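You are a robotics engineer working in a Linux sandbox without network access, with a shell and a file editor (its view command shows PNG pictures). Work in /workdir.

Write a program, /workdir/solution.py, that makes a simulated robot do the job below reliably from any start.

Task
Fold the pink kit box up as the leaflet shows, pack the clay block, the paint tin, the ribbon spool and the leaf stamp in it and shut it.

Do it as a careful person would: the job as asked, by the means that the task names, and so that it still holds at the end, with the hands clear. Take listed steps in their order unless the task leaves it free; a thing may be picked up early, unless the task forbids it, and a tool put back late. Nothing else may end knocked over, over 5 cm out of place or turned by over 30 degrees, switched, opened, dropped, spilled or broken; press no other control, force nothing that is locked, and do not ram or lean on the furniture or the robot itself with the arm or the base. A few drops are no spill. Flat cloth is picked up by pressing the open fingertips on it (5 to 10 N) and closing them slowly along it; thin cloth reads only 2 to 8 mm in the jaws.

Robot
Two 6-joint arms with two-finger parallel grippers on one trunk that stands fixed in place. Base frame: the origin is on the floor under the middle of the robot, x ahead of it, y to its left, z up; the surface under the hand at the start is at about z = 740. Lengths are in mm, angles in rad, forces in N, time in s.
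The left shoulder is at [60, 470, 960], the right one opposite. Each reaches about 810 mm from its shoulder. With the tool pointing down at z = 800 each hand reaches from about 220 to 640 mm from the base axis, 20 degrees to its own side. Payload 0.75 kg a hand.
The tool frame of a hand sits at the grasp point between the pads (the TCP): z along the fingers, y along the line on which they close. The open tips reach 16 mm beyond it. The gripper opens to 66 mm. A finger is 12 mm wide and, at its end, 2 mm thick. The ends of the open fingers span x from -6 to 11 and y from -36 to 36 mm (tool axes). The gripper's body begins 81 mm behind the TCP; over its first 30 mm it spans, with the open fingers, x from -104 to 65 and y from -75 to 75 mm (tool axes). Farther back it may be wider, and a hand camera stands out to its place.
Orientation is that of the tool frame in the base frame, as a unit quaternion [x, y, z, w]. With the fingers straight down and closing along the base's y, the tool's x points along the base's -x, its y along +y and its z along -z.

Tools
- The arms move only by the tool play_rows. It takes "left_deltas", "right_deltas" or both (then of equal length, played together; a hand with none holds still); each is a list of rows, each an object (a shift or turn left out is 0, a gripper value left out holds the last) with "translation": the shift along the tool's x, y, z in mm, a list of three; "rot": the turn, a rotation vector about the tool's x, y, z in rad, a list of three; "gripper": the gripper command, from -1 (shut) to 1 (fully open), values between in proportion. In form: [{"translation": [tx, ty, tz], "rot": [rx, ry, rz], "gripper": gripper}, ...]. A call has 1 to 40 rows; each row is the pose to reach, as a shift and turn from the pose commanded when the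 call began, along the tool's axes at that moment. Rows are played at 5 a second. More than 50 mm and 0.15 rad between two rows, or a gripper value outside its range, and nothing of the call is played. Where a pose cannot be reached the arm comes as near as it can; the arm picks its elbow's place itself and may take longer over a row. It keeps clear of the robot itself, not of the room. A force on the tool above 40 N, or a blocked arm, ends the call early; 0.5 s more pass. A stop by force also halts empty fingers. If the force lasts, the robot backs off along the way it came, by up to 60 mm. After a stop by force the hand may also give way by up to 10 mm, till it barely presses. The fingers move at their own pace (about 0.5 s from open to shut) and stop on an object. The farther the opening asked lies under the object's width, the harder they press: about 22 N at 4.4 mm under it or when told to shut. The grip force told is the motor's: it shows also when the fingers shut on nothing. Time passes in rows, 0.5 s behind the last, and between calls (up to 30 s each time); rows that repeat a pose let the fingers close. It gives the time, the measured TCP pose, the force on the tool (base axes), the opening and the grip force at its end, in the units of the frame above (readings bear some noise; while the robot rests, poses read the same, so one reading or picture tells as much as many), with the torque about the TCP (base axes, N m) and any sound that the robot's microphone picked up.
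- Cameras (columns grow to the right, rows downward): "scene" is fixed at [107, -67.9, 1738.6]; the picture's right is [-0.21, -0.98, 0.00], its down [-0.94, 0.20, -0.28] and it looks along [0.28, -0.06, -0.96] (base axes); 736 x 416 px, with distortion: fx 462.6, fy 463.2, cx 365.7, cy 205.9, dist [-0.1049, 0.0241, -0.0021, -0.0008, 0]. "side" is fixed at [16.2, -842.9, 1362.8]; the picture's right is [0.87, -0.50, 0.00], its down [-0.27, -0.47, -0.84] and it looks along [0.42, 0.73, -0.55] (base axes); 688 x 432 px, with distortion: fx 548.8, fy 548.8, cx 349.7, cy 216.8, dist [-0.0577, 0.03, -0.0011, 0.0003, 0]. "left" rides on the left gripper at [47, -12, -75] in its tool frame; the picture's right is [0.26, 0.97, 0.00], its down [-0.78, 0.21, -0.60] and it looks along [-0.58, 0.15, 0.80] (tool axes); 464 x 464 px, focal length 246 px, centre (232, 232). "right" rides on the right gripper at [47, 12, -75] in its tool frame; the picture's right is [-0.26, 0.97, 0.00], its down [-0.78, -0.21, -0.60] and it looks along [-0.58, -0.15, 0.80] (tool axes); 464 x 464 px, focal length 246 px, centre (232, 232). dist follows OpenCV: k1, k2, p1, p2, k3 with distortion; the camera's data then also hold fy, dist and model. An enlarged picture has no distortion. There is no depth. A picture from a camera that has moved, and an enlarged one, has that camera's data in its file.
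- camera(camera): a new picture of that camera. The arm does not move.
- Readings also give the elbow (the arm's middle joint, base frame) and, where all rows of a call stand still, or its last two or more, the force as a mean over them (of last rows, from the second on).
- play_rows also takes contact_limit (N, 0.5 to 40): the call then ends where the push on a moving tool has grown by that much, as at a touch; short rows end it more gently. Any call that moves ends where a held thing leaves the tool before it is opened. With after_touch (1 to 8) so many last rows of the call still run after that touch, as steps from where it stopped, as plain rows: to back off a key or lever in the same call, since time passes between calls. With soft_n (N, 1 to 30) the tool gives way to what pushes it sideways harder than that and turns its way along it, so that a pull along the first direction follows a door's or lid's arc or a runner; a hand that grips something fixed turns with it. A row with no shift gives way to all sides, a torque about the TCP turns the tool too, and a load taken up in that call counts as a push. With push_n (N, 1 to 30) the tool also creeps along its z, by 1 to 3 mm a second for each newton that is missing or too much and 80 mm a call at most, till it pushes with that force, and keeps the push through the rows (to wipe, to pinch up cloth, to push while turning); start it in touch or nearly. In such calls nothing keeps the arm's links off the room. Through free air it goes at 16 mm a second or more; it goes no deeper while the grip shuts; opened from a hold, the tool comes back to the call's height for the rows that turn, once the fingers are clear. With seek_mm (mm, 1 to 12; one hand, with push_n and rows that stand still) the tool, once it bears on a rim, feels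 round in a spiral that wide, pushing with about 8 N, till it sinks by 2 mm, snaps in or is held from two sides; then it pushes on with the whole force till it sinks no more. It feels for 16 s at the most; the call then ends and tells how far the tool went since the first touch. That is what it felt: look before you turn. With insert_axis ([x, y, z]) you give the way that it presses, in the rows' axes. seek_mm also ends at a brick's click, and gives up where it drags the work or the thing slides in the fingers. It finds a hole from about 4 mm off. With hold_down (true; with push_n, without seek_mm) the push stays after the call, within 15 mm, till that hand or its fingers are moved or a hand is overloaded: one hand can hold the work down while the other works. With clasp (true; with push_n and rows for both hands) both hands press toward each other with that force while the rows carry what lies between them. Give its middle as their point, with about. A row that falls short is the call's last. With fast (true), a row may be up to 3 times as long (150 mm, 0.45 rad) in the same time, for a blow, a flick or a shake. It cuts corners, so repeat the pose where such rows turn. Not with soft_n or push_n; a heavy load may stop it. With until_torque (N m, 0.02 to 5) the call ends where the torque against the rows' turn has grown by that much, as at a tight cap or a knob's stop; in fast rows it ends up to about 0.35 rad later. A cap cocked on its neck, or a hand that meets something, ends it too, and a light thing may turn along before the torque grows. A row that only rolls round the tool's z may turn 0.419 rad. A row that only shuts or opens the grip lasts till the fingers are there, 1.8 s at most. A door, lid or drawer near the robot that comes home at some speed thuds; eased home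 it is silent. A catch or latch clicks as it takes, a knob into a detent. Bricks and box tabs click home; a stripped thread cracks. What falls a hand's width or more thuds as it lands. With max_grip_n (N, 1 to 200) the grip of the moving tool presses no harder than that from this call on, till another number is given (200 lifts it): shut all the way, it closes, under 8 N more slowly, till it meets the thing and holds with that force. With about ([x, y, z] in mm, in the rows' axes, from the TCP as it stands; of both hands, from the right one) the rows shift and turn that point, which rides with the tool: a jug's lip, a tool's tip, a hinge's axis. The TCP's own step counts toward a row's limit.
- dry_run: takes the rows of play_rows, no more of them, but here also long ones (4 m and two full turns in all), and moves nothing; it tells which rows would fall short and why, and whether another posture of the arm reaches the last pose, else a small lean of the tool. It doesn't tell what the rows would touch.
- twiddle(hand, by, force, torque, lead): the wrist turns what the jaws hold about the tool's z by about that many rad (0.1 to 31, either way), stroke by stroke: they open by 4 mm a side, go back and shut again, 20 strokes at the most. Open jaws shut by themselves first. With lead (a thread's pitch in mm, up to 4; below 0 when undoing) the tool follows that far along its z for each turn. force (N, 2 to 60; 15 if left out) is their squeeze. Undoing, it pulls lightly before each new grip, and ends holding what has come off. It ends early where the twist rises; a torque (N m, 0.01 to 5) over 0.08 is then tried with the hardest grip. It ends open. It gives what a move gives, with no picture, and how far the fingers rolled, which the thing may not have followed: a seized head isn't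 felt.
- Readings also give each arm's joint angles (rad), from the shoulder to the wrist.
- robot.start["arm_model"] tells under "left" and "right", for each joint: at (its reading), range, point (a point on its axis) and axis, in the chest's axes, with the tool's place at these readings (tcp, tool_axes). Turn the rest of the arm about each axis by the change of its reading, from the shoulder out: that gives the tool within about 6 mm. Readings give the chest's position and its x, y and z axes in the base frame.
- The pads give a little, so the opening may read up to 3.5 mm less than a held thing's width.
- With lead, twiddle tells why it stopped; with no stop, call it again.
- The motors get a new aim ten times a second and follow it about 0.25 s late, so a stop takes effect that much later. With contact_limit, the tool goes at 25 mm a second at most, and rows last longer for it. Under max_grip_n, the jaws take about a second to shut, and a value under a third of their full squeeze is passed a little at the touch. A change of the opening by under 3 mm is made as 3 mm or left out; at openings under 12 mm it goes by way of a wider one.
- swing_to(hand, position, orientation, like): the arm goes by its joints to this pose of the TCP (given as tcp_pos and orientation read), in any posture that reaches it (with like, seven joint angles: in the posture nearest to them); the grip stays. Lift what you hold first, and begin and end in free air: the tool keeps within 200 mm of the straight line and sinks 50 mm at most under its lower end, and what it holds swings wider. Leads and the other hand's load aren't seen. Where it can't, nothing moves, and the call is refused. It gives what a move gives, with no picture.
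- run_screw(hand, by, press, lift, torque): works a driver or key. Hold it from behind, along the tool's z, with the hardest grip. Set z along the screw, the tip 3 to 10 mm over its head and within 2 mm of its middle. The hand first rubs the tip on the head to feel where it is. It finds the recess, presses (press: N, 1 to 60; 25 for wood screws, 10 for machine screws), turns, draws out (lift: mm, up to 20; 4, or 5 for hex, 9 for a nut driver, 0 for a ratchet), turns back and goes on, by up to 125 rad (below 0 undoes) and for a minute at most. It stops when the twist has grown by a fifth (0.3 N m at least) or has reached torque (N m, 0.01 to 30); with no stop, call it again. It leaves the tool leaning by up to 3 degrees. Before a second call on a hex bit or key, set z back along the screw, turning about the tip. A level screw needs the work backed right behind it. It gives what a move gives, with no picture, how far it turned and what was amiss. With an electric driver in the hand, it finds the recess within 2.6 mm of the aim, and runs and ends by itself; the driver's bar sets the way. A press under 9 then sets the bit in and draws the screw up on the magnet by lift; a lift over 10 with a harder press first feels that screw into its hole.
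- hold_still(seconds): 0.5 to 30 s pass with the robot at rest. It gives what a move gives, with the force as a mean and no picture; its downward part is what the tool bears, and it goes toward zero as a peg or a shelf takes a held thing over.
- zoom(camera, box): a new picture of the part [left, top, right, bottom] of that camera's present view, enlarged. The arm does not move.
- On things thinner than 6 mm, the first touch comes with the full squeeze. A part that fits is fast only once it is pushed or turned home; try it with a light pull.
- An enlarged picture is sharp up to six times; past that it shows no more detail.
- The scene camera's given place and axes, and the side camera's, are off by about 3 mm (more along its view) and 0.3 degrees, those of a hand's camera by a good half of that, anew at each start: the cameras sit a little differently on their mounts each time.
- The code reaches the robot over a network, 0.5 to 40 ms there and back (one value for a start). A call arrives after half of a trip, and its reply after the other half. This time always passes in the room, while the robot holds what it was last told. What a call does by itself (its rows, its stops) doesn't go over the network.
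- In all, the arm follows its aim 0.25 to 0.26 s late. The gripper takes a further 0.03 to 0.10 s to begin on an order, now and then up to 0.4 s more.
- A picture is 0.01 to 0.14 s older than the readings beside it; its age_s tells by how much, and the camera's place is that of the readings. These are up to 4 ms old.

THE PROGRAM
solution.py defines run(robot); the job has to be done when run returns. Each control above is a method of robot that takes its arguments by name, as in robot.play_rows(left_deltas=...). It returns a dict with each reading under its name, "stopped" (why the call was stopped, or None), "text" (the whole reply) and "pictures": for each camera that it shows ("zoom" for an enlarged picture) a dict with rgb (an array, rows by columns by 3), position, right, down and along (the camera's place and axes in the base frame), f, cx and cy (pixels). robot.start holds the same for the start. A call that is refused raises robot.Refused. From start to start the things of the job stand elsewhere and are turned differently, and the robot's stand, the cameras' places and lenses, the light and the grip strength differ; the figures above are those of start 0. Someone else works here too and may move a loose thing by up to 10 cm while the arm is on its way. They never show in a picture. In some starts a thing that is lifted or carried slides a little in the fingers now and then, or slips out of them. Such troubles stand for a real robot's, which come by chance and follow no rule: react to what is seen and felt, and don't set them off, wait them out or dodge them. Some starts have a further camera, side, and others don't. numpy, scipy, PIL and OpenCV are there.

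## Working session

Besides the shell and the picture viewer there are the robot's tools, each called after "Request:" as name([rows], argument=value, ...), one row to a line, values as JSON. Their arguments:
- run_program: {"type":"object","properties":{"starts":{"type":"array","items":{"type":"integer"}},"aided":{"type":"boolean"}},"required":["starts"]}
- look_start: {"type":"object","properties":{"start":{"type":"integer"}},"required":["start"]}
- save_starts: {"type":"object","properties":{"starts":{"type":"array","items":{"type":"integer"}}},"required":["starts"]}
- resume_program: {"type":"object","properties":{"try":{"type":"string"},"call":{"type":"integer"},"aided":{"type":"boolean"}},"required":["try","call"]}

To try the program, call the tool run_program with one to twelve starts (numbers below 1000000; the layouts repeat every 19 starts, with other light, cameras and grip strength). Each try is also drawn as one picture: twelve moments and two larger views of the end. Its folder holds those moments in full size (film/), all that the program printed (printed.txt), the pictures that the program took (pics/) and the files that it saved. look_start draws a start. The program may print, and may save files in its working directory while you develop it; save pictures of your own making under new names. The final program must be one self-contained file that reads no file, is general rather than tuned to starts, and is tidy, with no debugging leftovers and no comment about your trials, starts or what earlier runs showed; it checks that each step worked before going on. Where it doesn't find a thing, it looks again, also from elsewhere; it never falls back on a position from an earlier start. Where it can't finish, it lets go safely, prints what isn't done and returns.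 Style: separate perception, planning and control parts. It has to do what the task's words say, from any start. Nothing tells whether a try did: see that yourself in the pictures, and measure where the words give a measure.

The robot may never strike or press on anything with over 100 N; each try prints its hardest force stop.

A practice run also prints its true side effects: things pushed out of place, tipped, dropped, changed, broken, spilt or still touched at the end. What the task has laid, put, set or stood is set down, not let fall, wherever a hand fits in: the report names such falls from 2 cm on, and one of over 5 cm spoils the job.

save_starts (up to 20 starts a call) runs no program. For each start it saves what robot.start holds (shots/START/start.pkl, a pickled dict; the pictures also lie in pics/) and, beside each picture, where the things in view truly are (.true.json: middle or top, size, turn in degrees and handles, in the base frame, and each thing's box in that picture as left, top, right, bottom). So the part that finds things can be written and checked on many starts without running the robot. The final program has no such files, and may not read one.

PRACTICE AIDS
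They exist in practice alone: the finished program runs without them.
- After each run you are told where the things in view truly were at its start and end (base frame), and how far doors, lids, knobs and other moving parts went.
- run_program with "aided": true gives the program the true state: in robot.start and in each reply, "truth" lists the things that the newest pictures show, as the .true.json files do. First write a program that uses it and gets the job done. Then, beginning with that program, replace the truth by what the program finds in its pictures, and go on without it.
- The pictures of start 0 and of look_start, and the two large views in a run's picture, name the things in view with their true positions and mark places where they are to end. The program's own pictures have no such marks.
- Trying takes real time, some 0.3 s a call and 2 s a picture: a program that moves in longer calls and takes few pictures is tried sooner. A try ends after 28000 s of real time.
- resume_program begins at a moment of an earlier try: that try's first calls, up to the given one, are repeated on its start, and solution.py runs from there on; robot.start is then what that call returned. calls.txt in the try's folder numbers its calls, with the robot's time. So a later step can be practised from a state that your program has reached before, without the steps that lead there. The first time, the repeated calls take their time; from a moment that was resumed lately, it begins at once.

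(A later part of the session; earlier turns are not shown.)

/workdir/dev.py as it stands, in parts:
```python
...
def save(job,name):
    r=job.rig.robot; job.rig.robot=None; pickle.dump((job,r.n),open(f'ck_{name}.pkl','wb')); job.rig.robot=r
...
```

```bash
cd /workdir && cat src/3_belief.py
```

```text
def table_grid(middle, reach, spacing, z):
    """A square of points at the level z; rows run along x and columns along y."""
    offsets = np.arange(-round(reach / spacing), round(reach / spacing) + 1) * spacing
    return np.stack(np.meshgrid(middle[0] + offsets, middle[1] + offsets, [z], indexing="ij"), -1)[:, :, 0]


TABLE_MIDDLE = on_table(250, 380)


def find_box(view, box, twist):
    """Search the whole table for a box that is folded like this one, and turned from it by `twist` at most."""
    spacing, half = 4.0, 95
    grid = table_grid(TABLE_MIDDLE, 620, spacing, TABLE_Z)
    evidence = view.sample(view.pink.astype(np.float32) - view.green, grid)
    best = (-np.inf, box)
    for yaw in box.yaw + np.arange(-twist, twist, 4):
        shape = np.zeros((2 * half + 1,) * 2, np.float32)
        for outline in box.moved(box.x, box.y, yaw).outlines().values():
            shadow = view.origin + (outline - view.origin) * (TABLE_Z - view.origin[2]) / (outline - view.origin)[:, 2:]
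            cv2.fillPoly(shape, [np.round((shadow - box.origin)[:, 1::-1] / spacing + half).astype(np.int32)], 1.0)
        _, score, _, (column, row) = cv2.minMaxLoc(cv2.matchTemplate(evidence, shape, cv2.TM_CCORR))
        if score > best[0]:
            best = (score, box.moved(*grid[row + half, column + half, :2], yaw))
    return best[1]


# ---- the things and the leaflet in a picture

PINK = (2.37, 1.52, 1.9)  # the card's colour as a multiple of the table's
LIKE, FAINT = 0.75, 0.35  # the likeness from which a thing counts as found, and as being still where it was
GLARE = 2.6               # no colour counts as more than this multiple of the table's
SHADOW_WIDTH = 18
LABEL_AREA = 3000         # a patch of the table's hue that is smaller than this, in square mm, may be a thing's label


def balanced(view):
    """The picture's colours as multiples of the table's nearby, with the pink card made to look like table."""
    if view.green.sum() + view.pink.sum() < 2000:
        raise Trouble("a picture shows neither the table nor the box")
    colours = view.smooth / np.median(np.vstack([view.smooth[view.green], view.smooth[view.pink] / PINK]), 0)
    scale, (patches, _) = (view.origin[2] - TABLE_Z) / view.focal[0], ndimage.label(view.green)
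    table = view.green & (np.bincount(patches.ravel()) * scale ** 2 > LABEL_AREA)[patches]
    light, share = (cv2.GaussianBlur(np.float32(layer), (0, 0), SHADOW_WIDTH / scale)
                    for layer in (colours.mean(2) * table, table))
    colours *= ((share + 0.02) / (light + 0.02))[..., None]
    colours[view.pink] = 1.0
    colours[colours.max(2) < 0.8] = 0.8
    return colours.astype(np.float32)


def standing_out(colours):
    """A balanced picture with all that is brighter than the table, or of another hue, made white."""
    logs = np.log(colours)
    level = logs.mean(2, keepdims=True)
    difference = np.linalg.norm(logs - level, axis=2, keepdims=True) + np.maximum(level, 0)
    return np.float32(1 + np.interp(difference, (0.2, 0.45), (0, 1)) * (np.array(WHITE) - 1))


def hues(colours):
    """A balanced picture without its brightness, in which dark stripes count as much as bright faces."""
    logs = np.log(np.maximum(colours, 0.3))
    return np.float32(logs - logs.mean(2, keepdims=True))


def drawing(thing, spacing, slant):
    """A thing's top, with a strip of table around it. A fallen thing's sides, seen at a slant, are drawn too."""
    grid = table_grid((0, 0), thing.radius + (14 if thing.fallen else 1 if thing.kind.round else 4), spacing, 0.0)
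    picture = np.ones(grid.shape, np.float32)
    depths = np.linspace(0, thing.kind.size[2], 4) if thing.fallen else [0]
    for (shape, length, width, offset, colour), depth in itertools.product(thing.kind.patches, depths):
        local = (grid - depth * slant) @ turn(UP, thing.yaw)
        x, y = np.abs(local[..., 0]), np.abs(local[..., 1] - offset)
        outside = (np.maximum(x - length / 2, y - width / 2) if shape == "box"
                   else (np.hypot(x / length, y / width) - 0.5) * width)
        cover = np.clip(0.5 - outside / max(spacing, 2), 0, 1)[..., None]
        picture += cover * (colour - picture)
    return picture


def find_thing(view, thing, reach, vacant=None):
    """The best likeness of a thing within reach of its place, and how like it is.

    vacant(points) tells where it can lie.
    """
    colours = standing_out(balanced(view)) if thing.fallen else np.minimum(balanced(view), GLARE)
    top, yaws = thing.foot[2] + thing.kind.size[2], np.arange(0, 180 if thing.fallen else 360, 12)
    for spacing in (3.0, 1.0):
        grid = table_grid(thing.foot, reach + max(thing.kind.size) + 6 * bool(thing.fallen), spacing, top)
        top_view, found = view.sample(colours, grid, outside=1.0), []
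        top_hues, free = hues(top_view), vacant(grid) if vacant else np.ones(grid.shape[:2])
        for yaw in [0] if thing.kind.round else yaws:
            pattern = drawing(thing._replace(yaw=yaw), spacing, (view.origin - thing.foot) / (view.origin[2] - top))
            middles = (slice(len(pattern) // 2, -(len(pattern) // 2)),) * 2
            scores = cv2.matchTemplate(top_view, pattern, cv2.TM_CCOEFF_NORMED)
            gain = cv2.matchTemplate(top_view, pattern, cv2.TM_CCOEFF) / (pattern.var((0, 1)).sum() * len(pattern) ** 2)
            scores *= np.clip(gain / 0.45, 0, 1) * free[middles]
            hue_scores = cv2.matchTemplate(top_hues, hues(pattern), cv2.TM_CCOEFF_NORMED)
            _, merit, _, (column, row) = cv2.minMaxLoc(scores * (1 + hue_scores))
            found.append((merit, scores[row, column], yaw, *grid[middles][row, column, :2]))
        _, score, yaw, *middle = max(found)
        thing, reach, yaws = thing._replace(foot=np.r_[middle, thing.foot[2]], yaw=yaw), 0, yaw + np.arange(-10, 11, 2)
    return thing, score


def find_again(view, thing, reach):
    """A thing near its place: the right way up if it looks so, and else as it was last seen to lie."""
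    seen, likeness = find_thing(view, thing._replace(fallen=0), reach)
    return find_thing(view, thing, reach) if thing.fallen and likeness < LIKE else (seen, likeness)


def find_edge(view):
    """How far across the table its left edge lies."""
    acrosses = np.arange(60.0, 300.0, 2.0)
    grid = np.array([[on_table(along, across) for along in np.arange(240, WALL - 20, 4.0)] for across in acrosses])
    table = view.sample(view.green | view.pink, grid).mean(1)
    return acrosses[np.argmin(np.cumsum(table - table.max() / 3))]


def brink(edge):
    """Points that stand for the drop beside the table."""
    return np.array([on_table(along, across, 2) for along in np.arange(0, WALL, 6)
                     for across in edge + 3 - np.arange(0, 60, 8)])


def find_leaflet(view, edge):
    """Points on the leaflet, which leans back from its foot line; none where it is not seen."""
    grid = table_grid(TABLE_MIDDLE, 520, 4.0, TABLE_Z)
    colours = view.sample(balanced(view), grid)
    paper = (colours.min(2) > 1.35) & (grid @ ALONG < WALL - 40) & (grid @ ACROSS > edge + 200)
    labels, count = ndimage.label(ndimage.binary_opening(ndimage.binary_fill_holes(paper), iterations=2))
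    sizes = np.bincount(labels.ravel(), minlength=2)
    if count == 0 or sizes[1:].max() < 1000:
        return NOTHING
    shadow = grid[labels == 1 + sizes[1:].argmax()]
    backs = [turn(UP, angle) @ ACROSS for angle in np.arange(-30, 30.5, 0.5)]
    back = max(backs, key=lambda way: np.sum(shadow @ way < np.min(shadow @ way) + 16))
    foot = shadow[shadow @ back < np.min(shadow @ back) + 16]
    side = np.cross(UP, back)
    corner = TABLE_Z * UP + np.min(foot @ back) * back + np.max(foot @ side) * side
    rise = np.cos(LEAFLET_LEAN) * UP + np.sin(LEAFLET_LEAN) * back
    return np.array([corner - a * side + b * rise for a in range(-6, 430, 12) for b in range(0, 301, 12)])


# ---- what all pictures so far have shown

CLEARLY = 60  # a difference in misfit that is more than noise


def hand_error(hand, q, faults):
    """How a hand truly stands against its reading: a shift, and a turn about the TCP.

    The faults are the joints' zero offsets, the sag of shoulder and elbow, and a fixed shift and turn.
    """
    read = forward(hand, q)
    sag = -faults[6:8] * read.jacobian[2, 1:3] / 500
    true = forward(hand, q + faults[:6] + np.r_[0, sag, 0, 0, 0])
    return np.r_[true.tcp - read.tcp, rotvec(true.R @ read.R.T)] + faults[8:]


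class Belief:
    """One Gaussian over the arms' faults, the cameras' mounts, and the box's place and folds."""

    ARM = np.r_[np.radians([1.3, 0.6, 0.6, 4, 1.5, 4, 0.4, 0.4]), 3, 3, 3, np.radians([0.4] * 3)]
    HAND_MOUNT = np.r_[1.8, 1.8, 1.8, np.radians([0.2] * 3)]
    SCENE_MOUNT = np.r_[3, 3, 6, np.radians([0.3] * 3)]
    NOISE = {"scene": np.r_[0.5, 0.5, 0.5, np.radians([0.02] * 3)],
             **dict.fromkeys(HANDS, np.r_[0.8, 0.8, 0.8, np.radians([0.15] * 3)])}
    TOUCH_NOISE = 0.8

    def __init__(self):
        spreads = {"left": self.ARM, "right": self.ARM, "left camera": self.HAND_MOUNT,
                   "right camera": self.HAND_MOUNT, "scene camera": self.SCENE_MOUNT,
                   "box": np.ones(3), **{name: [0.2] for name in PANELS}}
        ends = np.cumsum([len(spread) for spread in spreads.values()])
        self.index = {key: np.arange(end - len(spread), end) for (key, spread), end in zip(spreads.items(), ends)}
        self.mean = np.zeros(ends[-1])
        self.cov = np.diag(np.concatenate(list(spreads.values())) ** 2)

    def reset(self, key, value, spread):
        index = self.index[key]
        self.mean[index] = value
        self.cov[index], self.cov[:, index] = 0.0, 0.0
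        self.cov[index, index] = np.square(spread)

    def expect(self, box, spread):
        self.reset("box", [box.x, box.y, box.yaw], [spread, spread, spread / 3])

    def know(self, folds):
        """Take these folds as given; the box's place was fitted to others, and is the less certain."""
        for name, angle in folds.items():
            self.reset(name, angle, 0.4)
            self.loosen("box", [1.5, 1.5, 0.3])

    def loosen(self, key, spread):
        self.cov[self.index[key], self.index[key]] += np.square(spread)

    def spread(self, key):
        return np.sqrt(self.cov[self.index[key], self.index[key]])

    @property
    def box(self):
        return Box(*self.mean[self.index["box"]], {name: self.mean[self.index[name][0]] for name in PANELS})

    def hand_error(self, hand, q):
        return hand_error(hand, q, self.mean[self.index[hand]])

    def camera_error(self, camera, q, state):
        mount = state[self.index[camera + " camera"]]
        if camera not in HANDS:
            return mount
        return hand_error(camera, q, state[self.index[camera]]) + (mount.reshape(2, 3) @ forward(camera, q).R.T).ravel()

    def corrected(self, shot):
        return shot.view.shifted(shot.pivot, self.camera_error(shot.camera, shot.q, self.mean))

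    def observe(self, shot):
        """Learn from the box's outline in a picture, if that fits. Gives the fit."""
        loose = [name for name in PANELS if self.spread(name)[0] > 0.5]
        index = np.concatenate([self.index[key] for key in ["box"] + loose])

        def unknowns(state):
            return np.r_[self.camera_error(shot.camera, shot.q, state), state[index]]

        expected, angles = unknowns(self.mean), self.box.angles
        H = np.column_stack([(unknowns(self.mean + step) - expected) / 1e-4 for step in np.eye(len(self.mean)) * 1e-4])
        prior = H @ self.cov @ H.T + np.diag(np.r_[self.NOISE[shot.camera], [0.01] * 3, [0.7] * len(loose)] ** 2)

        def place(values):
            values = expected + values
            return Box(*values[6:9], angles | dict(zip(loose, values[9:]))), shot.view.shifted(shot.pivot, values[:6])

        fit = fit_outline(shot.view, place, prior)
        if fit.good:
            gain = self.cov @ H.T @ np.linalg.inv(prior)
            self.mean += gain @ fit.values
            self.cov -= gain @ (prior - np.linalg.inv(np.linalg.inv(prior) + fit.information)) @ gain.T
        return fit

    def touch(self, hand, q, height):
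        """Learn from fingertips that bear on the card while they are thought to be so high above it."""
        def level(state):
            return hand_error(hand, q, state[self.index[hand]])[2]

        H = np.array([(level(self.mean + step) - level(self.mean)) / 1e-4 for step in np.eye(len(self.mean)) * 1e-4])
        gain = self.cov @ H / (H @ self.cov @ H + self.TOUCH_NOISE ** 2)
        self.mean -= gain * height
        self.cov -= np.outer(gain, H @ self.cov)

    def choose(self, shots, guesses, most_twist=0):
        """Go on with the first guess about the folds, or with one that explains the pictures clearly better.

        Given the most by which the box may have turned, it is also searched for anew unless it fits closely.
        Says whether it fitted in all the pictures.
        """
        trials = []
        for twist in sorted({0, most_twist}):
            for folds in guesses:
                trial = copy.deepcopy(self)
                for name, angle in folds.items():
                    trial.reset(name, angle, 12)
                if twist:
                    trial.expect(find_box(trial.corrected(shots[0]), trial.box, twist), 8)
                fits = [trial.observe(shot) for shot in shots]
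                cost = sum(misfit(trial.corrected(shot), trial.box) for shot in shots)
                trials.append((cost + CLEARLY * bool(trials), fits, trial))
            _, fits, chosen = min(trials, key=lambda entry: entry[0])
            if all(fit.good and fit.close for fit in fits):
                break
        self.mean, self.cov = chosen.mean, chosen.cov
        return all(fit.good for fit in fits)


Shot = namedtuple("Shot", "camera view q pivot")  # a view, with the joints and TCP as read if it is a hand's


class Scene:
    """What is known of the table: its edge, the box, the four things and the leaflet."""

    def __init__(self):
        self.belief, self.edge, self.leaflet = Belief(), None, NOTHING
        self.loose, self.packed = {}, {}  # the things outside the tray, and those in it in the box's axes
        self.most_twist = 180             # how far the box may be turned from how it was last seen

    @property
    def box(self):
        return self.belief.box

    @property
    def things(self):
        box = self.box
        return self.loose | {name: thing._replace(foot=box.at(*thing.foot), yaw=thing.yaw + box.yaw)
                             for name, thing in self.packed.items()}

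    def forget(self, name):
        self.loose.pop(name, None)
        self.packed.pop(name, None)

    def note(self, thing):
        box = self.box
        self.forget(thing.name)
        if box.angles["inner"] > 80 and box.room_left(thing) > 0:
            self.packed[thing.name] = thing._replace(foot=box.local(thing.foot), yaw=thing.yaw - box.yaw)
        else:
            self.loose[thing.name] = thing

    def fixtures(self):
        return np.vstack([self.leaflet, brink(self.edge)]) if self.edge else self.leaflet

    def obstacles(self, without=None):
        return np.vstack([self.fixtures()] + [thing.cloud() for name, thing in self.things.items() if name != without])

    def finds_box(self, shot, guesses):
        """Search a picture for the box, with its folds as they were or as in one of the guesses."""
        self.belief.loosen("box", [3, 3, 1.5])
        return self.belief.choose([shot], [{}, *guesses], self.most_twist)

    def take_in(self, shot):
        """Once the box is found, learn the rest from a picture of the whole table."""
        view, self.most_twist = self.belief.corrected(shot), 60
        self.edge = self.edge or find_edge(view)
        if not len(self.leaflet):
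            self.leaflet = find_leaflet(view, self.edge)
        self.note_things(view, TABLE_MIDDLE, 400)

    def note_things(self, view, middle, reach):
        """Find each thing where it was, or else within reach of a point. One that is hidden keeps its place."""
        lost = [name for name in KINDS if name not in self.things]
        for name, thing in self.things.items():
            if name in self.packed and self.box.angles["back"] + self.box.angles["lid"] > 60:
                continue
            seen, likeness = find_again(view, thing, 9)
            if likeness > LIKE:
                self.note(seen)
                continue
            lost.append(name)
            if view.sample(view.pink | view.green, thing.cloud()).mean() > 0.7:
                self.forget(name)
        middle = np.r_[middle[:2], TABLE_Z]
        found = self.look_for([Thing(name, middle) for name in lost], view, reach)
        self.look_for([Thing(name, middle, fallen=fallen) for name in lost if name not in found
                       for fallen in range(1, len(ways_to_lie(KINDS[name])))], view, reach)

    def look_for(self, things, view, reach):
        """Note the best likeness of each thing within reach, if that is a good one. Gives the names of those."""
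        finds, noted = [find_thing(view, thing, reach, partial(self.vacant, thing.name)) for thing in things], []
        for seen, likeness in sorted(finds, key=lambda find: -find[1]):
            if likeness > LIKE and seen.name not in noted and self.vacant(seen.name, seen.foot):
                self.note(seen._replace(foot=np.r_[seen.foot[:2], self.box.floor(seen.foot)]))
                noted.append(seen.name)
        return noted

    def vacant(self, name, points):
        """Which of these points are on the open table, and not taken by any thing but this one."""
        others = np.reshape([thing.foot for thing in self.things.values() if thing.name != name], (-1, 3))
        on_open_table = (points @ ALONG > -20) & (points @ ACROSS > self.edge - 4) & (points[..., 0] > CHEST + 30)
        return on_open_table & (gaps_to(others, points) > 30)

    def confirms(self, shot):
        """Learn from a picture, and say whether it shows the box where it was thought to be."""
        fit = self.belief.observe(shot)
        view = self.belief.corrected(shot)
        leaflet = self.leaflet[view.depth(self.leaflet) > 15]
        if len(leaflet):
            view.hide(leaflet)
        return fit.good or fit.close or misfit(view, self.box) < 10 * CLEARLY

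    def shows(self, shot, folds):
        """Whether a picture shows these creases bent about so far, rather than lying as they did."""
        view, box = self.belief.corrected(shot), self.box

        def least(parts):
            return min(misfit(view, box.bent({name: box.angles[name] + part * (angle - box.angles[name])
                                              for name, angle in folds.items()})) for part in parts)

        return least((0.6, 0.8, 1.0, 1.2)) < least((0.0, 0.15, 0.3)) + CLEARLY
```

```bash
cd /workdir && cat src/6_job.py
```

```text
# ========================================================================= the job

ATTEMPTS = 4
MOST_LAG, LID_LAG = 6, 9  # how far a hand may stay above its way while nothing is stuck: as a rule, and on the lid
ROLLED_WALL = 14  # the opening reads no more than this on the rolled front wall
GAP_SLACK = 6  # how far the opening may read from the width of a thing that is held
ROLLED = TRAY | {"top": 79, "inner": 100}
UNROLLED = [WALLS_UP | {"front": 49, "top": 50, "inner": 52}, WALLS_UP | {"front": 44, "top": 20, "inner": 8}]

# act() does a step once. outcomes are the folds that it may leave, the wanted ones first, and
# done() tells whether it is finished. The folds in `settles` are then known without looking.
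Step = namedtuple("Step", "task act outcomes done attempts settles", defaults=(ATTEMPTS, {}))


class Job:
    def __init__(self, robot):
        self.scene = Scene()
        self.rig = Rig(robot, self.scene.belief)
        self.arms = self.rig.arms
        self.taken = set()                         # the things that were taken and not yet set down
        self.tried = {name: [] for name in KINDS}  # the hands and grips that failed to get each thing to its place
        self.pressed = False                       # whether the shut lid has been held down till its creases set

    @property
    def box(self):
        return self.scene.box

    def steps(self):
        """The leaflet's steps, with the packing before the last."""
        def fold(task, place, work, name, angles, least, **more):
            return Step(task, partial(self.fold, place, work), [{name: angle} for angle in angles],
                        lambda: self.box.angles[name] > least, **more)

        def ear(task, place, work, name, *angles):
            return fold(task, place, work, name, angles, angles[0] - 32, settles={name: angles[0]})

        return [
            fold("raising the right-hand wall", SIDES_PLACE, side_work("-"), "side-", (78, 8, 40), 60),
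            fold("raising the left-hand wall", SIDES_PLACE, side_work("+"), "side+", (78, 8, 40), 60),
            ear("folding the right-hand front ear", SIDES_PLACE, front_ear_work("-"), "front ear-", 68),
            ear("folding the left-hand front ear", SIDES_PLACE, front_ear_work("+"), "front ear+", 68),
            fold("raising the front wall", FRONT_PLACE, front_work(), "front", (44, 8), 30),
            Step("rolling the front wall over", self.lock_front, [ROLLED] + UNROLLED, self.tray_locked, 4, TRAY),
            ear("folding the right-hand back ear", FRONT_PLACE, back_ear_work("-"), "back ear-", 92, 30),
            ear("folding the left-hand back ear", BACK_PLACE, back_ear_work("+"), "back ear+", 92, 30),
            Step("raising the back wall", partial(self.fold, BACK_PLACE, back_wall_work()),
                 [{"back": BACK_REST, "lid": 0}, {"back": 10, "lid": 0}], lambda: self.lid_slope() > 15, 6),
            Step("laying the lid back", partial(self.fold, BACK_PLACE, flatten_work()),
                 [{"back": 0, "lid": 0}], lambda: self.lid_slope() < 5, settles={"back": 0, "lid": 0}),
            fold("folding the left-hand wing", BACK_PLACE, wing_work("+"), "wing+", (88, 8, 50), 83),
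            fold("folding the right-hand wing", BACK_PLACE, wing_work("-"), "wing-", (88, 8, 50), 83),
            fold("folding the flap", BACK_PLACE, flap_work(), "flap", (76, 8, 45), 68),
            Step("lifting the lid", partial(self.fold, PACK_PLACE, lift_work()),
                 [{"back": LIFTED_REST, "lid": -2}], lambda: self.lid_slope() > 8),
            Step("packing the things", self.pack_next, [], lambda: not self.unpacked(), 14),
            Step("shutting the lid", self.shut_lid,
                 [{"back": back, "lid": lid} for back, lid in ((88, 92), (85, 68), (80, 45), (45, 30), (BACK_REST, 0))],
                 lambda: self.lid_slope() > 166),
            Step("pressing the lid down", self.press_lid, [{"back": 88, "lid": 92}],
                 lambda: self.pressed and self.lid_slope() > 175),
        ]

    def begin(self):
        for hand in HANDS:
            self.rig.regain_track(hand)
        self.survey()
        self.calibrate()

    def carry_out(self, step):
        """Do a step, look whether it worked, and do it again if not."""
        for _ in range(step.attempts):
            if step.done():
                break
            unchanged = [{name: self.box.angles[name] for name in folds} for folds in step.outcomes[:1]]
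            guesses = step.outcomes + unchanged
            try:
                step.act()
            except Trouble as trouble:
                print(f"{step.task}: {trouble}")
                guesses = unchanged + step.outcomes
                self.let_go()
            self.review(guesses)
        if not step.done():
            raise Trouble(f"{step.task} did not work")
        self.scene.belief.know(step.settles)

    # ---- looking

    def survey(self, guesses=()):
        """With the hands out of the way, look at the whole table. If the box does not show, the hands look for it."""
        self.go_home(*HANDS)
        for camera in ("scene",) * 3 + HANDS:
            shot = self.shoot_from(vantages(camera, LOOKOUTS[camera])) if camera in HANDS else self.rig.shoot(camera)
            self.go_home(*HANDS)
            if shot and self.scene.finds_box(shot, guesses):
                self.scene.take_in(self.rig.shoot("scene") if camera in HANDS else shot)
                return
        raise Trouble("the box is not to be seen")

    def review(self, guesses):
        """See which of the guesses about the folds is right: first from close by, then from above."""
        near = [hand for hand in HANDS if not self.at_home(hand)]
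        if near:
            self.scene.belief.loosen("box", [4, 4, 2])
            for name in self.standing_free():
                self.scene.belief.loosen(name, 5)
            self.scene.belief.choose([self.rig.shoot(hand) for hand in near], guesses or [{}])
        self.survey(guesses)

    def standing_free(self):
        """The creases that are bent and held by nothing else, so that handling the box may change them."""
        locked = list(TRAY) if self.tray_locked() else []
        return [name for name, angle in self.box.angles.items()
                if angle > 25 and name not in locked and "ear" not in name]

    def sight(self, *cameras):
        """Take a close look at the box, which has to lie where it was seen. In doubt the next camera looks."""
        if not any(self.scene.confirms(self.rig.shoot(camera)) for camera in cameras):
            raise Trouble(f"the {cameras[0]} camera does not show the box where it lay")

    def shoot_from(self, strokes):
        """A picture from the best of these vantages, or None if none is free."""
        for plan in feasible(self.arms, strokes, None, self.room())[:1]:
            self.approach(plan.stroke)
            return self.rig.shoot(plan.stroke.hand)
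        return None

    def calibrate(self):
        """Each hand looks at the blank from several sides, which shows the faults of its readings."""
        for hand in HANDS:
            points = [self.box.at(*spot) for spot in ((130, 0), (60, 60), (60, -60), (0, -90))]
            for facing in (-100, -35, 35, 100):
                if shot := self.shoot_from(vantages(hand, points, [facing])):
                    self.scene.belief.observe(shot)
            self.survey()

    def search(self, names):
        """The hands look over the table, part by part, till these things are found."""
        for hand, along, across in (("right", 280, 480), ("left", 480, 240), ("right", 100, 500),
                                    ("left", 450, 390), ("left", 300, 260), ("right", 0, 420)):
            if all(name in self.scene.things for name in names):
                return
            point = on_table(along, across)
            if shot := self.shoot_from(vantages(hand, [point])):
                self.scene.belief.observe(shot)
                self.scene.note_things(self.scene.belief.corrected(shot), point, 130)
            self.survey()
        if any(name not in self.scene.things for name in names):
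            raise Trouble("the " + " or the ".join(names) + " is not to be found")

    # ---- moving the hands

    def room(self, without=None):
        return Room(np.vstack([self.scene.obstacles(without), standing(self.box.cloud())]))

    def travel(self, hand, goal, load=None):
        arm, other, room = self.arms[hand], self.arms[OTHER[hand]], self.room(without=load)
        if not arm.tracked:
            self.rig.regain_track(hand)
        target = arm.spheres([Row(arm.joints(goal.tip, goal.R), goal.gap, NO_FORCE)])
        rows = apart(target, other.spheres([other.aim])) > 0 and route(arm, goal, room, other, bool(load))
        if not rows and goal is not HOME[hand]:
            self.go_home(other.hand)
            rows = route(arm, goal, room, other, bool(load))
        if not rows:
            raise NoRoom(f"the {hand} hand finds no free way")
        self.rig.play({hand: rows})

    def at_home(self, hand):
        return np.linalg.norm(self.arms[hand].goal.tip - HOME[hand].tip) < 25

    def go_home(self, *hands):
        """If one hand is in the other's way, it goes first."""
        for hand in hands[:-1]:
            with contextlib.suppress(NoRoom):
                self.go_home(hand)
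        for hand in reversed(hands):
            if not self.at_home(hand):
                self.travel(hand, HOME[hand])

    def approach(self, *strokes):
        """Bring each hand to the start of its stroke."""
        goals = {stroke.hand: stroke.ways(self.box)[0] for stroke in strokes}
        for _ in range(2):
            for hand, goal in goals.items():
                now = self.arms[hand].goal
                if np.linalg.norm(now.tip - goal.tip) > 1 or np.abs(now.R - goal.R).max() > 0.02:
                    self.travel(hand, goal)

    def press_down(self, paths):
        """Hands come down on the flat card, which shows how high they truly are."""
        self.rig.move(paths)
        for hand, (*_, down) in paths.items():
            arm = self.arms[hand]
            if abs(arm.tip[2] - down.tip[2]) < MOST_LAG + 2:
                self.scene.belief.touch(hand, arm.q, arm.tip[2] - down.tip[2])

    def let_go(self):
        """Both hands open a little and rise, the one that holds the work down last."""
        for arm in sorted(self.arms.values(), key=lambda arm: -arm.aim.push[2]):
            if not self.at_home(arm.hand):
                with contextlib.suppress(Trouble):
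                    self.rig.lift_off(arm.hand, gap=np.clip(arm.gap + 12, 28, OPEN))

    # ---- moving the things

    def transfer(self, name, targets):
        """Take a thing and set it down on one of the targets, or on the way to one."""
        others, tried = self.scene.obstacles(name), self.tried[name]
        take, grip, target = plan_transfer(self.arms, self.scene.things[name], targets, self.box, others, tried)
        tried.append((take.hand, grip))
        thing, box = self.pick_up(name, take, grip), self.box
        try:
            self.travel(take.hand, putting_ways(target, grip)[0], load=name)
            if target.foot[2] > TABLE_Z:
                self.sight(take.hand, "scene")
                target = target._replace(foot=self.box.at(*box.local(target.foot)))
            tried.clear()
        except Slipped:
            raise
        except Trouble as trouble:
            print(f"putting the {name} back: {trouble}")
            target = thing
            self.travel(take.hand, putting_ways(target, grip)[0], load=name)
        self.rig.move({take.hand: putting_ways(target, grip)})
        self.rig.move({take.hand: leaving_ways(target, grip)}, max_grip_n=200)
        self.scene.note(target)
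        self.taken.discard(name)

    def pick_up(self, name, take, grip):
        """Gives the thing as it lay."""
        hand, arm, thing = take.hand, self.arms[take.hand], self.scene.things[name]
        self.travel(hand, take.ways(thing)[0])
        seen, likeness = find_again(self.scene.belief.corrected(self.rig.shoot(hand)), thing, 25)
        twist = 0 if thing.kind.round else (seen.yaw - thing.yaw + 90) % 180 - 90
        if likeness < FAINT or abs(twist) > 12 or np.linalg.norm(seen.foot - thing.foot) > 18:
            raise Trouble(f"the {name} is not where it was seen")
        thing = seen._replace(yaw=thing.yaw + twist)
        self.scene.note(thing)
        *_, down = ways = take.ways(thing)
        self.rig.stroke(hand, ways)
        if arm.tip[2] - down.tip[2] > MOST_LAG:
            raise Trouble(f"the fingers do not go down round the {name}")
        self.taken.add(name)
        self.rig.play({hand: [arm.aim._replace(gap=0)] * 4}, max_grip_n=thing.kind.grip)
        self.check_grip(hand, thing, grip)
        self.rig.move({hand: [down._replace(tip=down.tip + 30 * UP, gap=0, step=15)]})
        self.check_grip(hand, thing, grip)
        return thing

    def check_grip(self, hand, thing, grip):
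        if abs(self.arms[hand].gap - grip_width(thing, grip)) > GAP_SLACK:
            raise Trouble(f"the {thing.name} is not in the grip")

    def unpacked(self):
        """The things that are not in the tray, or fell into it and have yet to be set down properly."""
        return [name for name in KINDS if name not in self.scene.packed or name in self.taken]

    def pack_next(self):
        name = self.unpacked()[0]
        self.search([name])
        goal = around(PACK_PLACE.box(self.scene.edge), self.box)[0]
        if not lies_at(self.box, goal, 20, 8):
            self.bring(PACK_PLACE, goal)
        try:
            self.transfer(name, packing_spots(self.scene.things[name], self.box, self.scene.obstacles(name)))
        except NoRoom:
            if name not in self.scene.packed:
                raise
            print(f"The {name} stays where it fell in the tray, as no hand fits in there.")
            self.taken.discard(name)

    def clear_the_way(self, place, goal):
        """Set aside the things that lie where the box is going to be moved or folded, as far as a hand can."""
        self.search(list(KINDS))
        left_alone = []
        for _ in range(12):
            swept = swept_by(self.box, goal, place, self.scene.edge)
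            things = [thing for name, thing in self.scene.loose.items()
                      if name not in left_alone and in_the_way(thing, self.box, swept)]
            if not things:
                return
            thing = min(things, key=lambda thing: thing.foot @ ACROSS)
            try:
                self.transfer(thing.name, parking_spots(thing, swept, self.scene.obstacles(thing.name)))
            except Trouble as trouble:
                print(f"setting the {thing.name} aside: {trouble}")
                if isinstance(trouble, NoRoom):
                    left_alone.append(thing.name)
                self.let_go()
            self.survey()
        raise Trouble("the things would not be got out of the way")

    # ---- moving the box

    def bring(self, place, goal):
        for _ in range(4):
            self.clear_the_way(place, goal)
            if self.tray_locked():
                self.tow(goal)
            else:
                self.slide(goal)
            self.survey()
            if lies_at(self.box, goal, 10, 4):
                return
        raise Trouble("the box would not be moved into place")

    def slide(self, goal):
        """Both hands press on the flat card and slide it."""
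        strokes = plan_slide(self.arms, self.box, goal, self.room())
        self.approach(*strokes)
        self.sight("left")
        paths = {stroke.hand: stroke.ways(self.box) for stroke in strokes}
        self.press_down({hand: ways[:3] for hand, ways in paths.items()})
        self.scene.belief.expect(goal, 20)
        self.rig.move(dragged({hand: ways[2:] for hand, ways in paths.items()}))
        self.rig.lift_off(*HANDS)

    def tow(self, goal):
        """One hand takes the tray by its front wall and draws it along."""
        strokes = [towing(stroke, goal) for stroke in variants(wall_grip_ways, (20, 0, 40, -20, 55, -40))]
        stroke = best(feasible(self.arms, strokes, self.box, Room(self.scene.obstacles())))
        self.approach(stroke)
        self.sight(stroke.hand)
        ways = [way._replace(step=min(way.step, 20)) for way in stroke.ways(self.box)]
        self.scene.belief.expect(goal, 8)
        self.rig.move({stroke.hand: ways})
        self.rig.lift_off(stroke.hand, gap=34)

    # ---- folding

    def get_ready(self, place, work):
        """Bring the box to where there is room for some work, and the hands over it. Gives their strokes."""
        pair, goals = None, around(place.box(self.scene.edge), self.box)
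        if lies_at(self.box, goals[0], 22, 8):
            self.clear_the_way(place, self.box)
            with contextlib.suppress(NoRoom):
                pair = pair_up(self.arms, work, self.box, self.scene.obstacles())
        if not pair:
            self.bring(place, plan_place(self.arms, work, goals, self.scene.fixtures()))
            pair = pair_up(self.arms, work, self.box, self.scene.obstacles())
        self.approach(*reversed(pair))
        self.sight(pair[0].hand)
        return pair

    def fold(self, place, work):
        """One hand holds the card down while the other makes its stroke."""
        stroke, hold = self.get_ready(place, work)
        self.press_down({hold.hand: hold.ways(self.box)})
        self.rig.stroke(stroke.hand, stroke.ways(self.box), hold.hand, self.scene.shows)
        self.rig.lift_off(hold.hand)

    def tray_locked(self):
        return self.rig.clicks > 0

    def lock_front(self):
        """Roll the front wall over the ears; once it is rolled, press its tabs home."""
        if min(self.box.angles[name] for name in ("front", "side+", "side-")) > 78:
            self.seat_tabs()
            return
        roll, prop = self.get_ready(FRONT_PLACE, roll_work())
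        self.sight(prop.hand)
        ways, propping = roll.ways(self.box), prop.ways(self.box)
        for prop_part, roll_part in (("down", "raise"), ("in", "catch"), ("out", "roll")):
            self.rig.move({prop.hand: part_of(propping, prop_part)})
            self.rig.stroke(roll.hand, part_of(ways, roll_part), prop.hand)
        for _ in range(3):
            if self.arms[roll.hand].gap > ROLLED_WALL:
                self.rig.stroke(roll.hand, part_of(ways, "squeeze"), prop.hand)
        self.rig.stroke(roll.hand, part_of(ways, "release"), prop.hand)
        self.rig.lift_off(roll.hand, gap=30)
        self.rig.lift_off(prop.hand, gap=54)
        if self.tray_locked():
            self.seat_tabs()

    def seat_tabs(self):
        """Pinch the rolled wall's foot till both tabs have clicked, and press it down from the top."""
        self.scene.belief.know(ROLLED)
        self.survey()
        for u, alongs in ((87, (30, 0, -30)), (85, (-40, -20, 0)), (89, (40, 20, 0))):
            if self.rig.clicks < 2:
                self.work_alone(variants(pinch_ways, alongs), self.box.cloud())
            self.work_alone(variants(seat_ways, alongs, (0, 12, -12, 24, -24), u=u), self.box.cloud())
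            if self.rig.clicks > 1:
                return

    def work_alone(self, strokes, card):
        """One hand makes the best of these strokes."""
        stroke = best(feasible(self.arms, strokes, self.box, Room(self.scene.obstacles(), card)))
        self.approach(stroke)
        self.sight(stroke.hand)
        self.rig.stroke(stroke.hand, stroke.ways(self.box))

    def lid_slope(self):
        return self.box.angles["back"] + self.box.angles["lid"]

    def shut_lid(self):
        """One hand pushes the lid over, while the other holds the tray and guides the flap into it."""
        push, guide = self.get_ready(PACK_PLACE, shut_work())
        self.sight(guide.hand)
        pushing, guiding = push.ways(self.box), guide.ways(self.box)
        self.rig.stroke(guide.hand, part_of(guiding, "down", "out"))
        self.rig.stroke(push.hand, part_of(pushing, "over"))
        for _ in range(3):
            if self.lid_follows(push.hand, part_of(pushing, "near")):
                self.rig.stroke(guide.hand, part_of(guiding, "scoop"))
                if self.lid_follows(push.hand, part_of(pushing, "in")):
                    self.rig.stroke(guide.hand, part_of(guiding, "away"))
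                    self.rig.stroke(push.hand, part_of(pushing, "press"))
                    self.pressed = True
                    return
            self.rig.stroke(push.hand, part_of(pushing, "near")[:1])
            self.rig.stroke(guide.hand, part_of(guiding, "out"))
        self.rig.lift_off(push.hand)
        self.rig.stroke(guide.hand, part_of(guiding, "away"))
        raise Trouble("the lid does not go down")

    def lid_follows(self, hand, ways):
        """Push the lid down way by way, but stop where it is stuck."""
        for way in ways:
            self.rig.stroke(hand, [way])
            if self.arms[hand].tip[2] - way.tip[2] > LID_LAG:
                return False
        return True

    def press_lid(self):
        stroke = best(feasible(self.arms, lid_pushes(pressing_ways), self.box, Room(self.scene.obstacles())))
        self.approach(stroke)
        self.rig.stroke(stroke.hand, stroke.ways(self.box))
        self.pressed = True


def run(robot):
    job = Job(robot)
    steps_left = job.steps()
    try:
        job.begin()
        while steps_left:
            job.carry_out(steps_left[0])
            del steps_left[0]
        print("The box is folded, packed and shut.")
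    except Trouble as trouble:
        print(f"Stopped: {trouble}. Not done: {', '.join(step.task for step in steps_left)}.")
        job.let_go()
        with contextlib.suppress(Trouble):
            job.go_home(*HANDS)
```

```bash
cd /workdir && ls -dt runs/* | head -14; d=$(ls -dt runs/*162* | head -1); echo $d; ls $d; cat $d/printed.txt; sed -n 428,456p $d/calls.txt | cut -c1-220
```

```text
runs/088_start166
runs/088_start160
runs/088_start162
runs/088_start163
runs/088_start155
runs/088_start158
runs/088_start165
runs/088_start157
runs/088_start156
runs/088_start159
runs/088_start161
runs/088_start164
runs/087_start122
runs/087_start127
runs/088_start162
calls.txt
film
film.png
pics
printed.txt
solution.py
putting the leaf stamp back: the right camera does not show the box where it lay
packing the things: the leaf stamp is not in the grip
The box is folded, packed and shut.
428 1048.7 s play_rows
429 1049.9 s play_rows
430 1052.8 s play_rows
431 1054.0 s play_rows
432 1057.4 s play_rows
433 1057.4 s camera
434 1057.5 s camera
435 1059.6 s play_rows
436 1061.9 s play_rows
437 1061.9 s camera
438 1065.4 s play_rows
439 1065.4 s camera
440 1076.6 s play_rows
441 1078.5 s play_rows
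442 1078.5 s camera
443 1078.6 s camera
444 1080.1 s play_rows
445 1080.9 s play_rows
446 1082.2 s play_rows
447 1090.8 s play_rows
448 1093.6 s play_rows
449 1094.3 s play_rows
450 1095.2 s play_rows
451 1096.3 s play_rows
452 1098.4 s play_rows
453 1099.1 s play_rows
454 1099.8 s play_rows
455 1100.5 s play_rows
456 1101.2 s play_rows
```

```bash
cd /workdir && ls runs/088_start162/pics | grep png | tail -32 | tr '\n' ' '; python3 - <<'E'
from PIL import Image, ImageDraw
import glob,os
d='runs/088_start162/pics/'
fs=[f for f in sorted(glob.glob(d+'*.png')) if 415<=int(os.path.basename(f)[:3])<=456]
print([os.path.basename(f) for f in fs])
W=460
ims=[]
for f in fs:
    im=Image.open(f).convert('RGB')
    if 'scene' in f: im=im.crop((60,0,560,416))
    im=im.resize((int(im.width*380/im.height),380))
    ImageDraw.Draw(im).text((4,4),os.path.basename(f),fill=(255,255,0))
    ims.append(im)
n=4
rows=(len(ims)+n-1)//n
S=Image.new('RGB',(W*n,380*rows))
for i,im in enumerate(ims): S.paste(im,((i%n)*W,(i//n)*380))
S.save('tmp/a.png'); print(S.size)
E
```

```text
395_left.png 401_left.png 404_left.png 406_scene.png 408_left.png 414_left.png 417_left.png 419_scene.png 421_right.png 427_right.png 430_right.png 432_scene.png 434_right.png 440_right.png 441_scene.png 445_right.png 447_scene.png 449_left.png 453_scene.png 455_right.png 460_right.png 462_scene.png 464_right.png 470_right.png 471_scene.png 474_right.png 476_scene.png 479_right.png 480_left.png 500_left.png 501_right.png 504_scene.png ['417_left.png', '419_scene.png', '421_right.png', '427_right.png', '430_right.png', '432_scene.png', '434_right.png', '440_right.png', '441_scene.png', '445_right.png', '447_scene.png', '449_left.png', '453_scene.png', '455_right.png']
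(1840, 1520)
```

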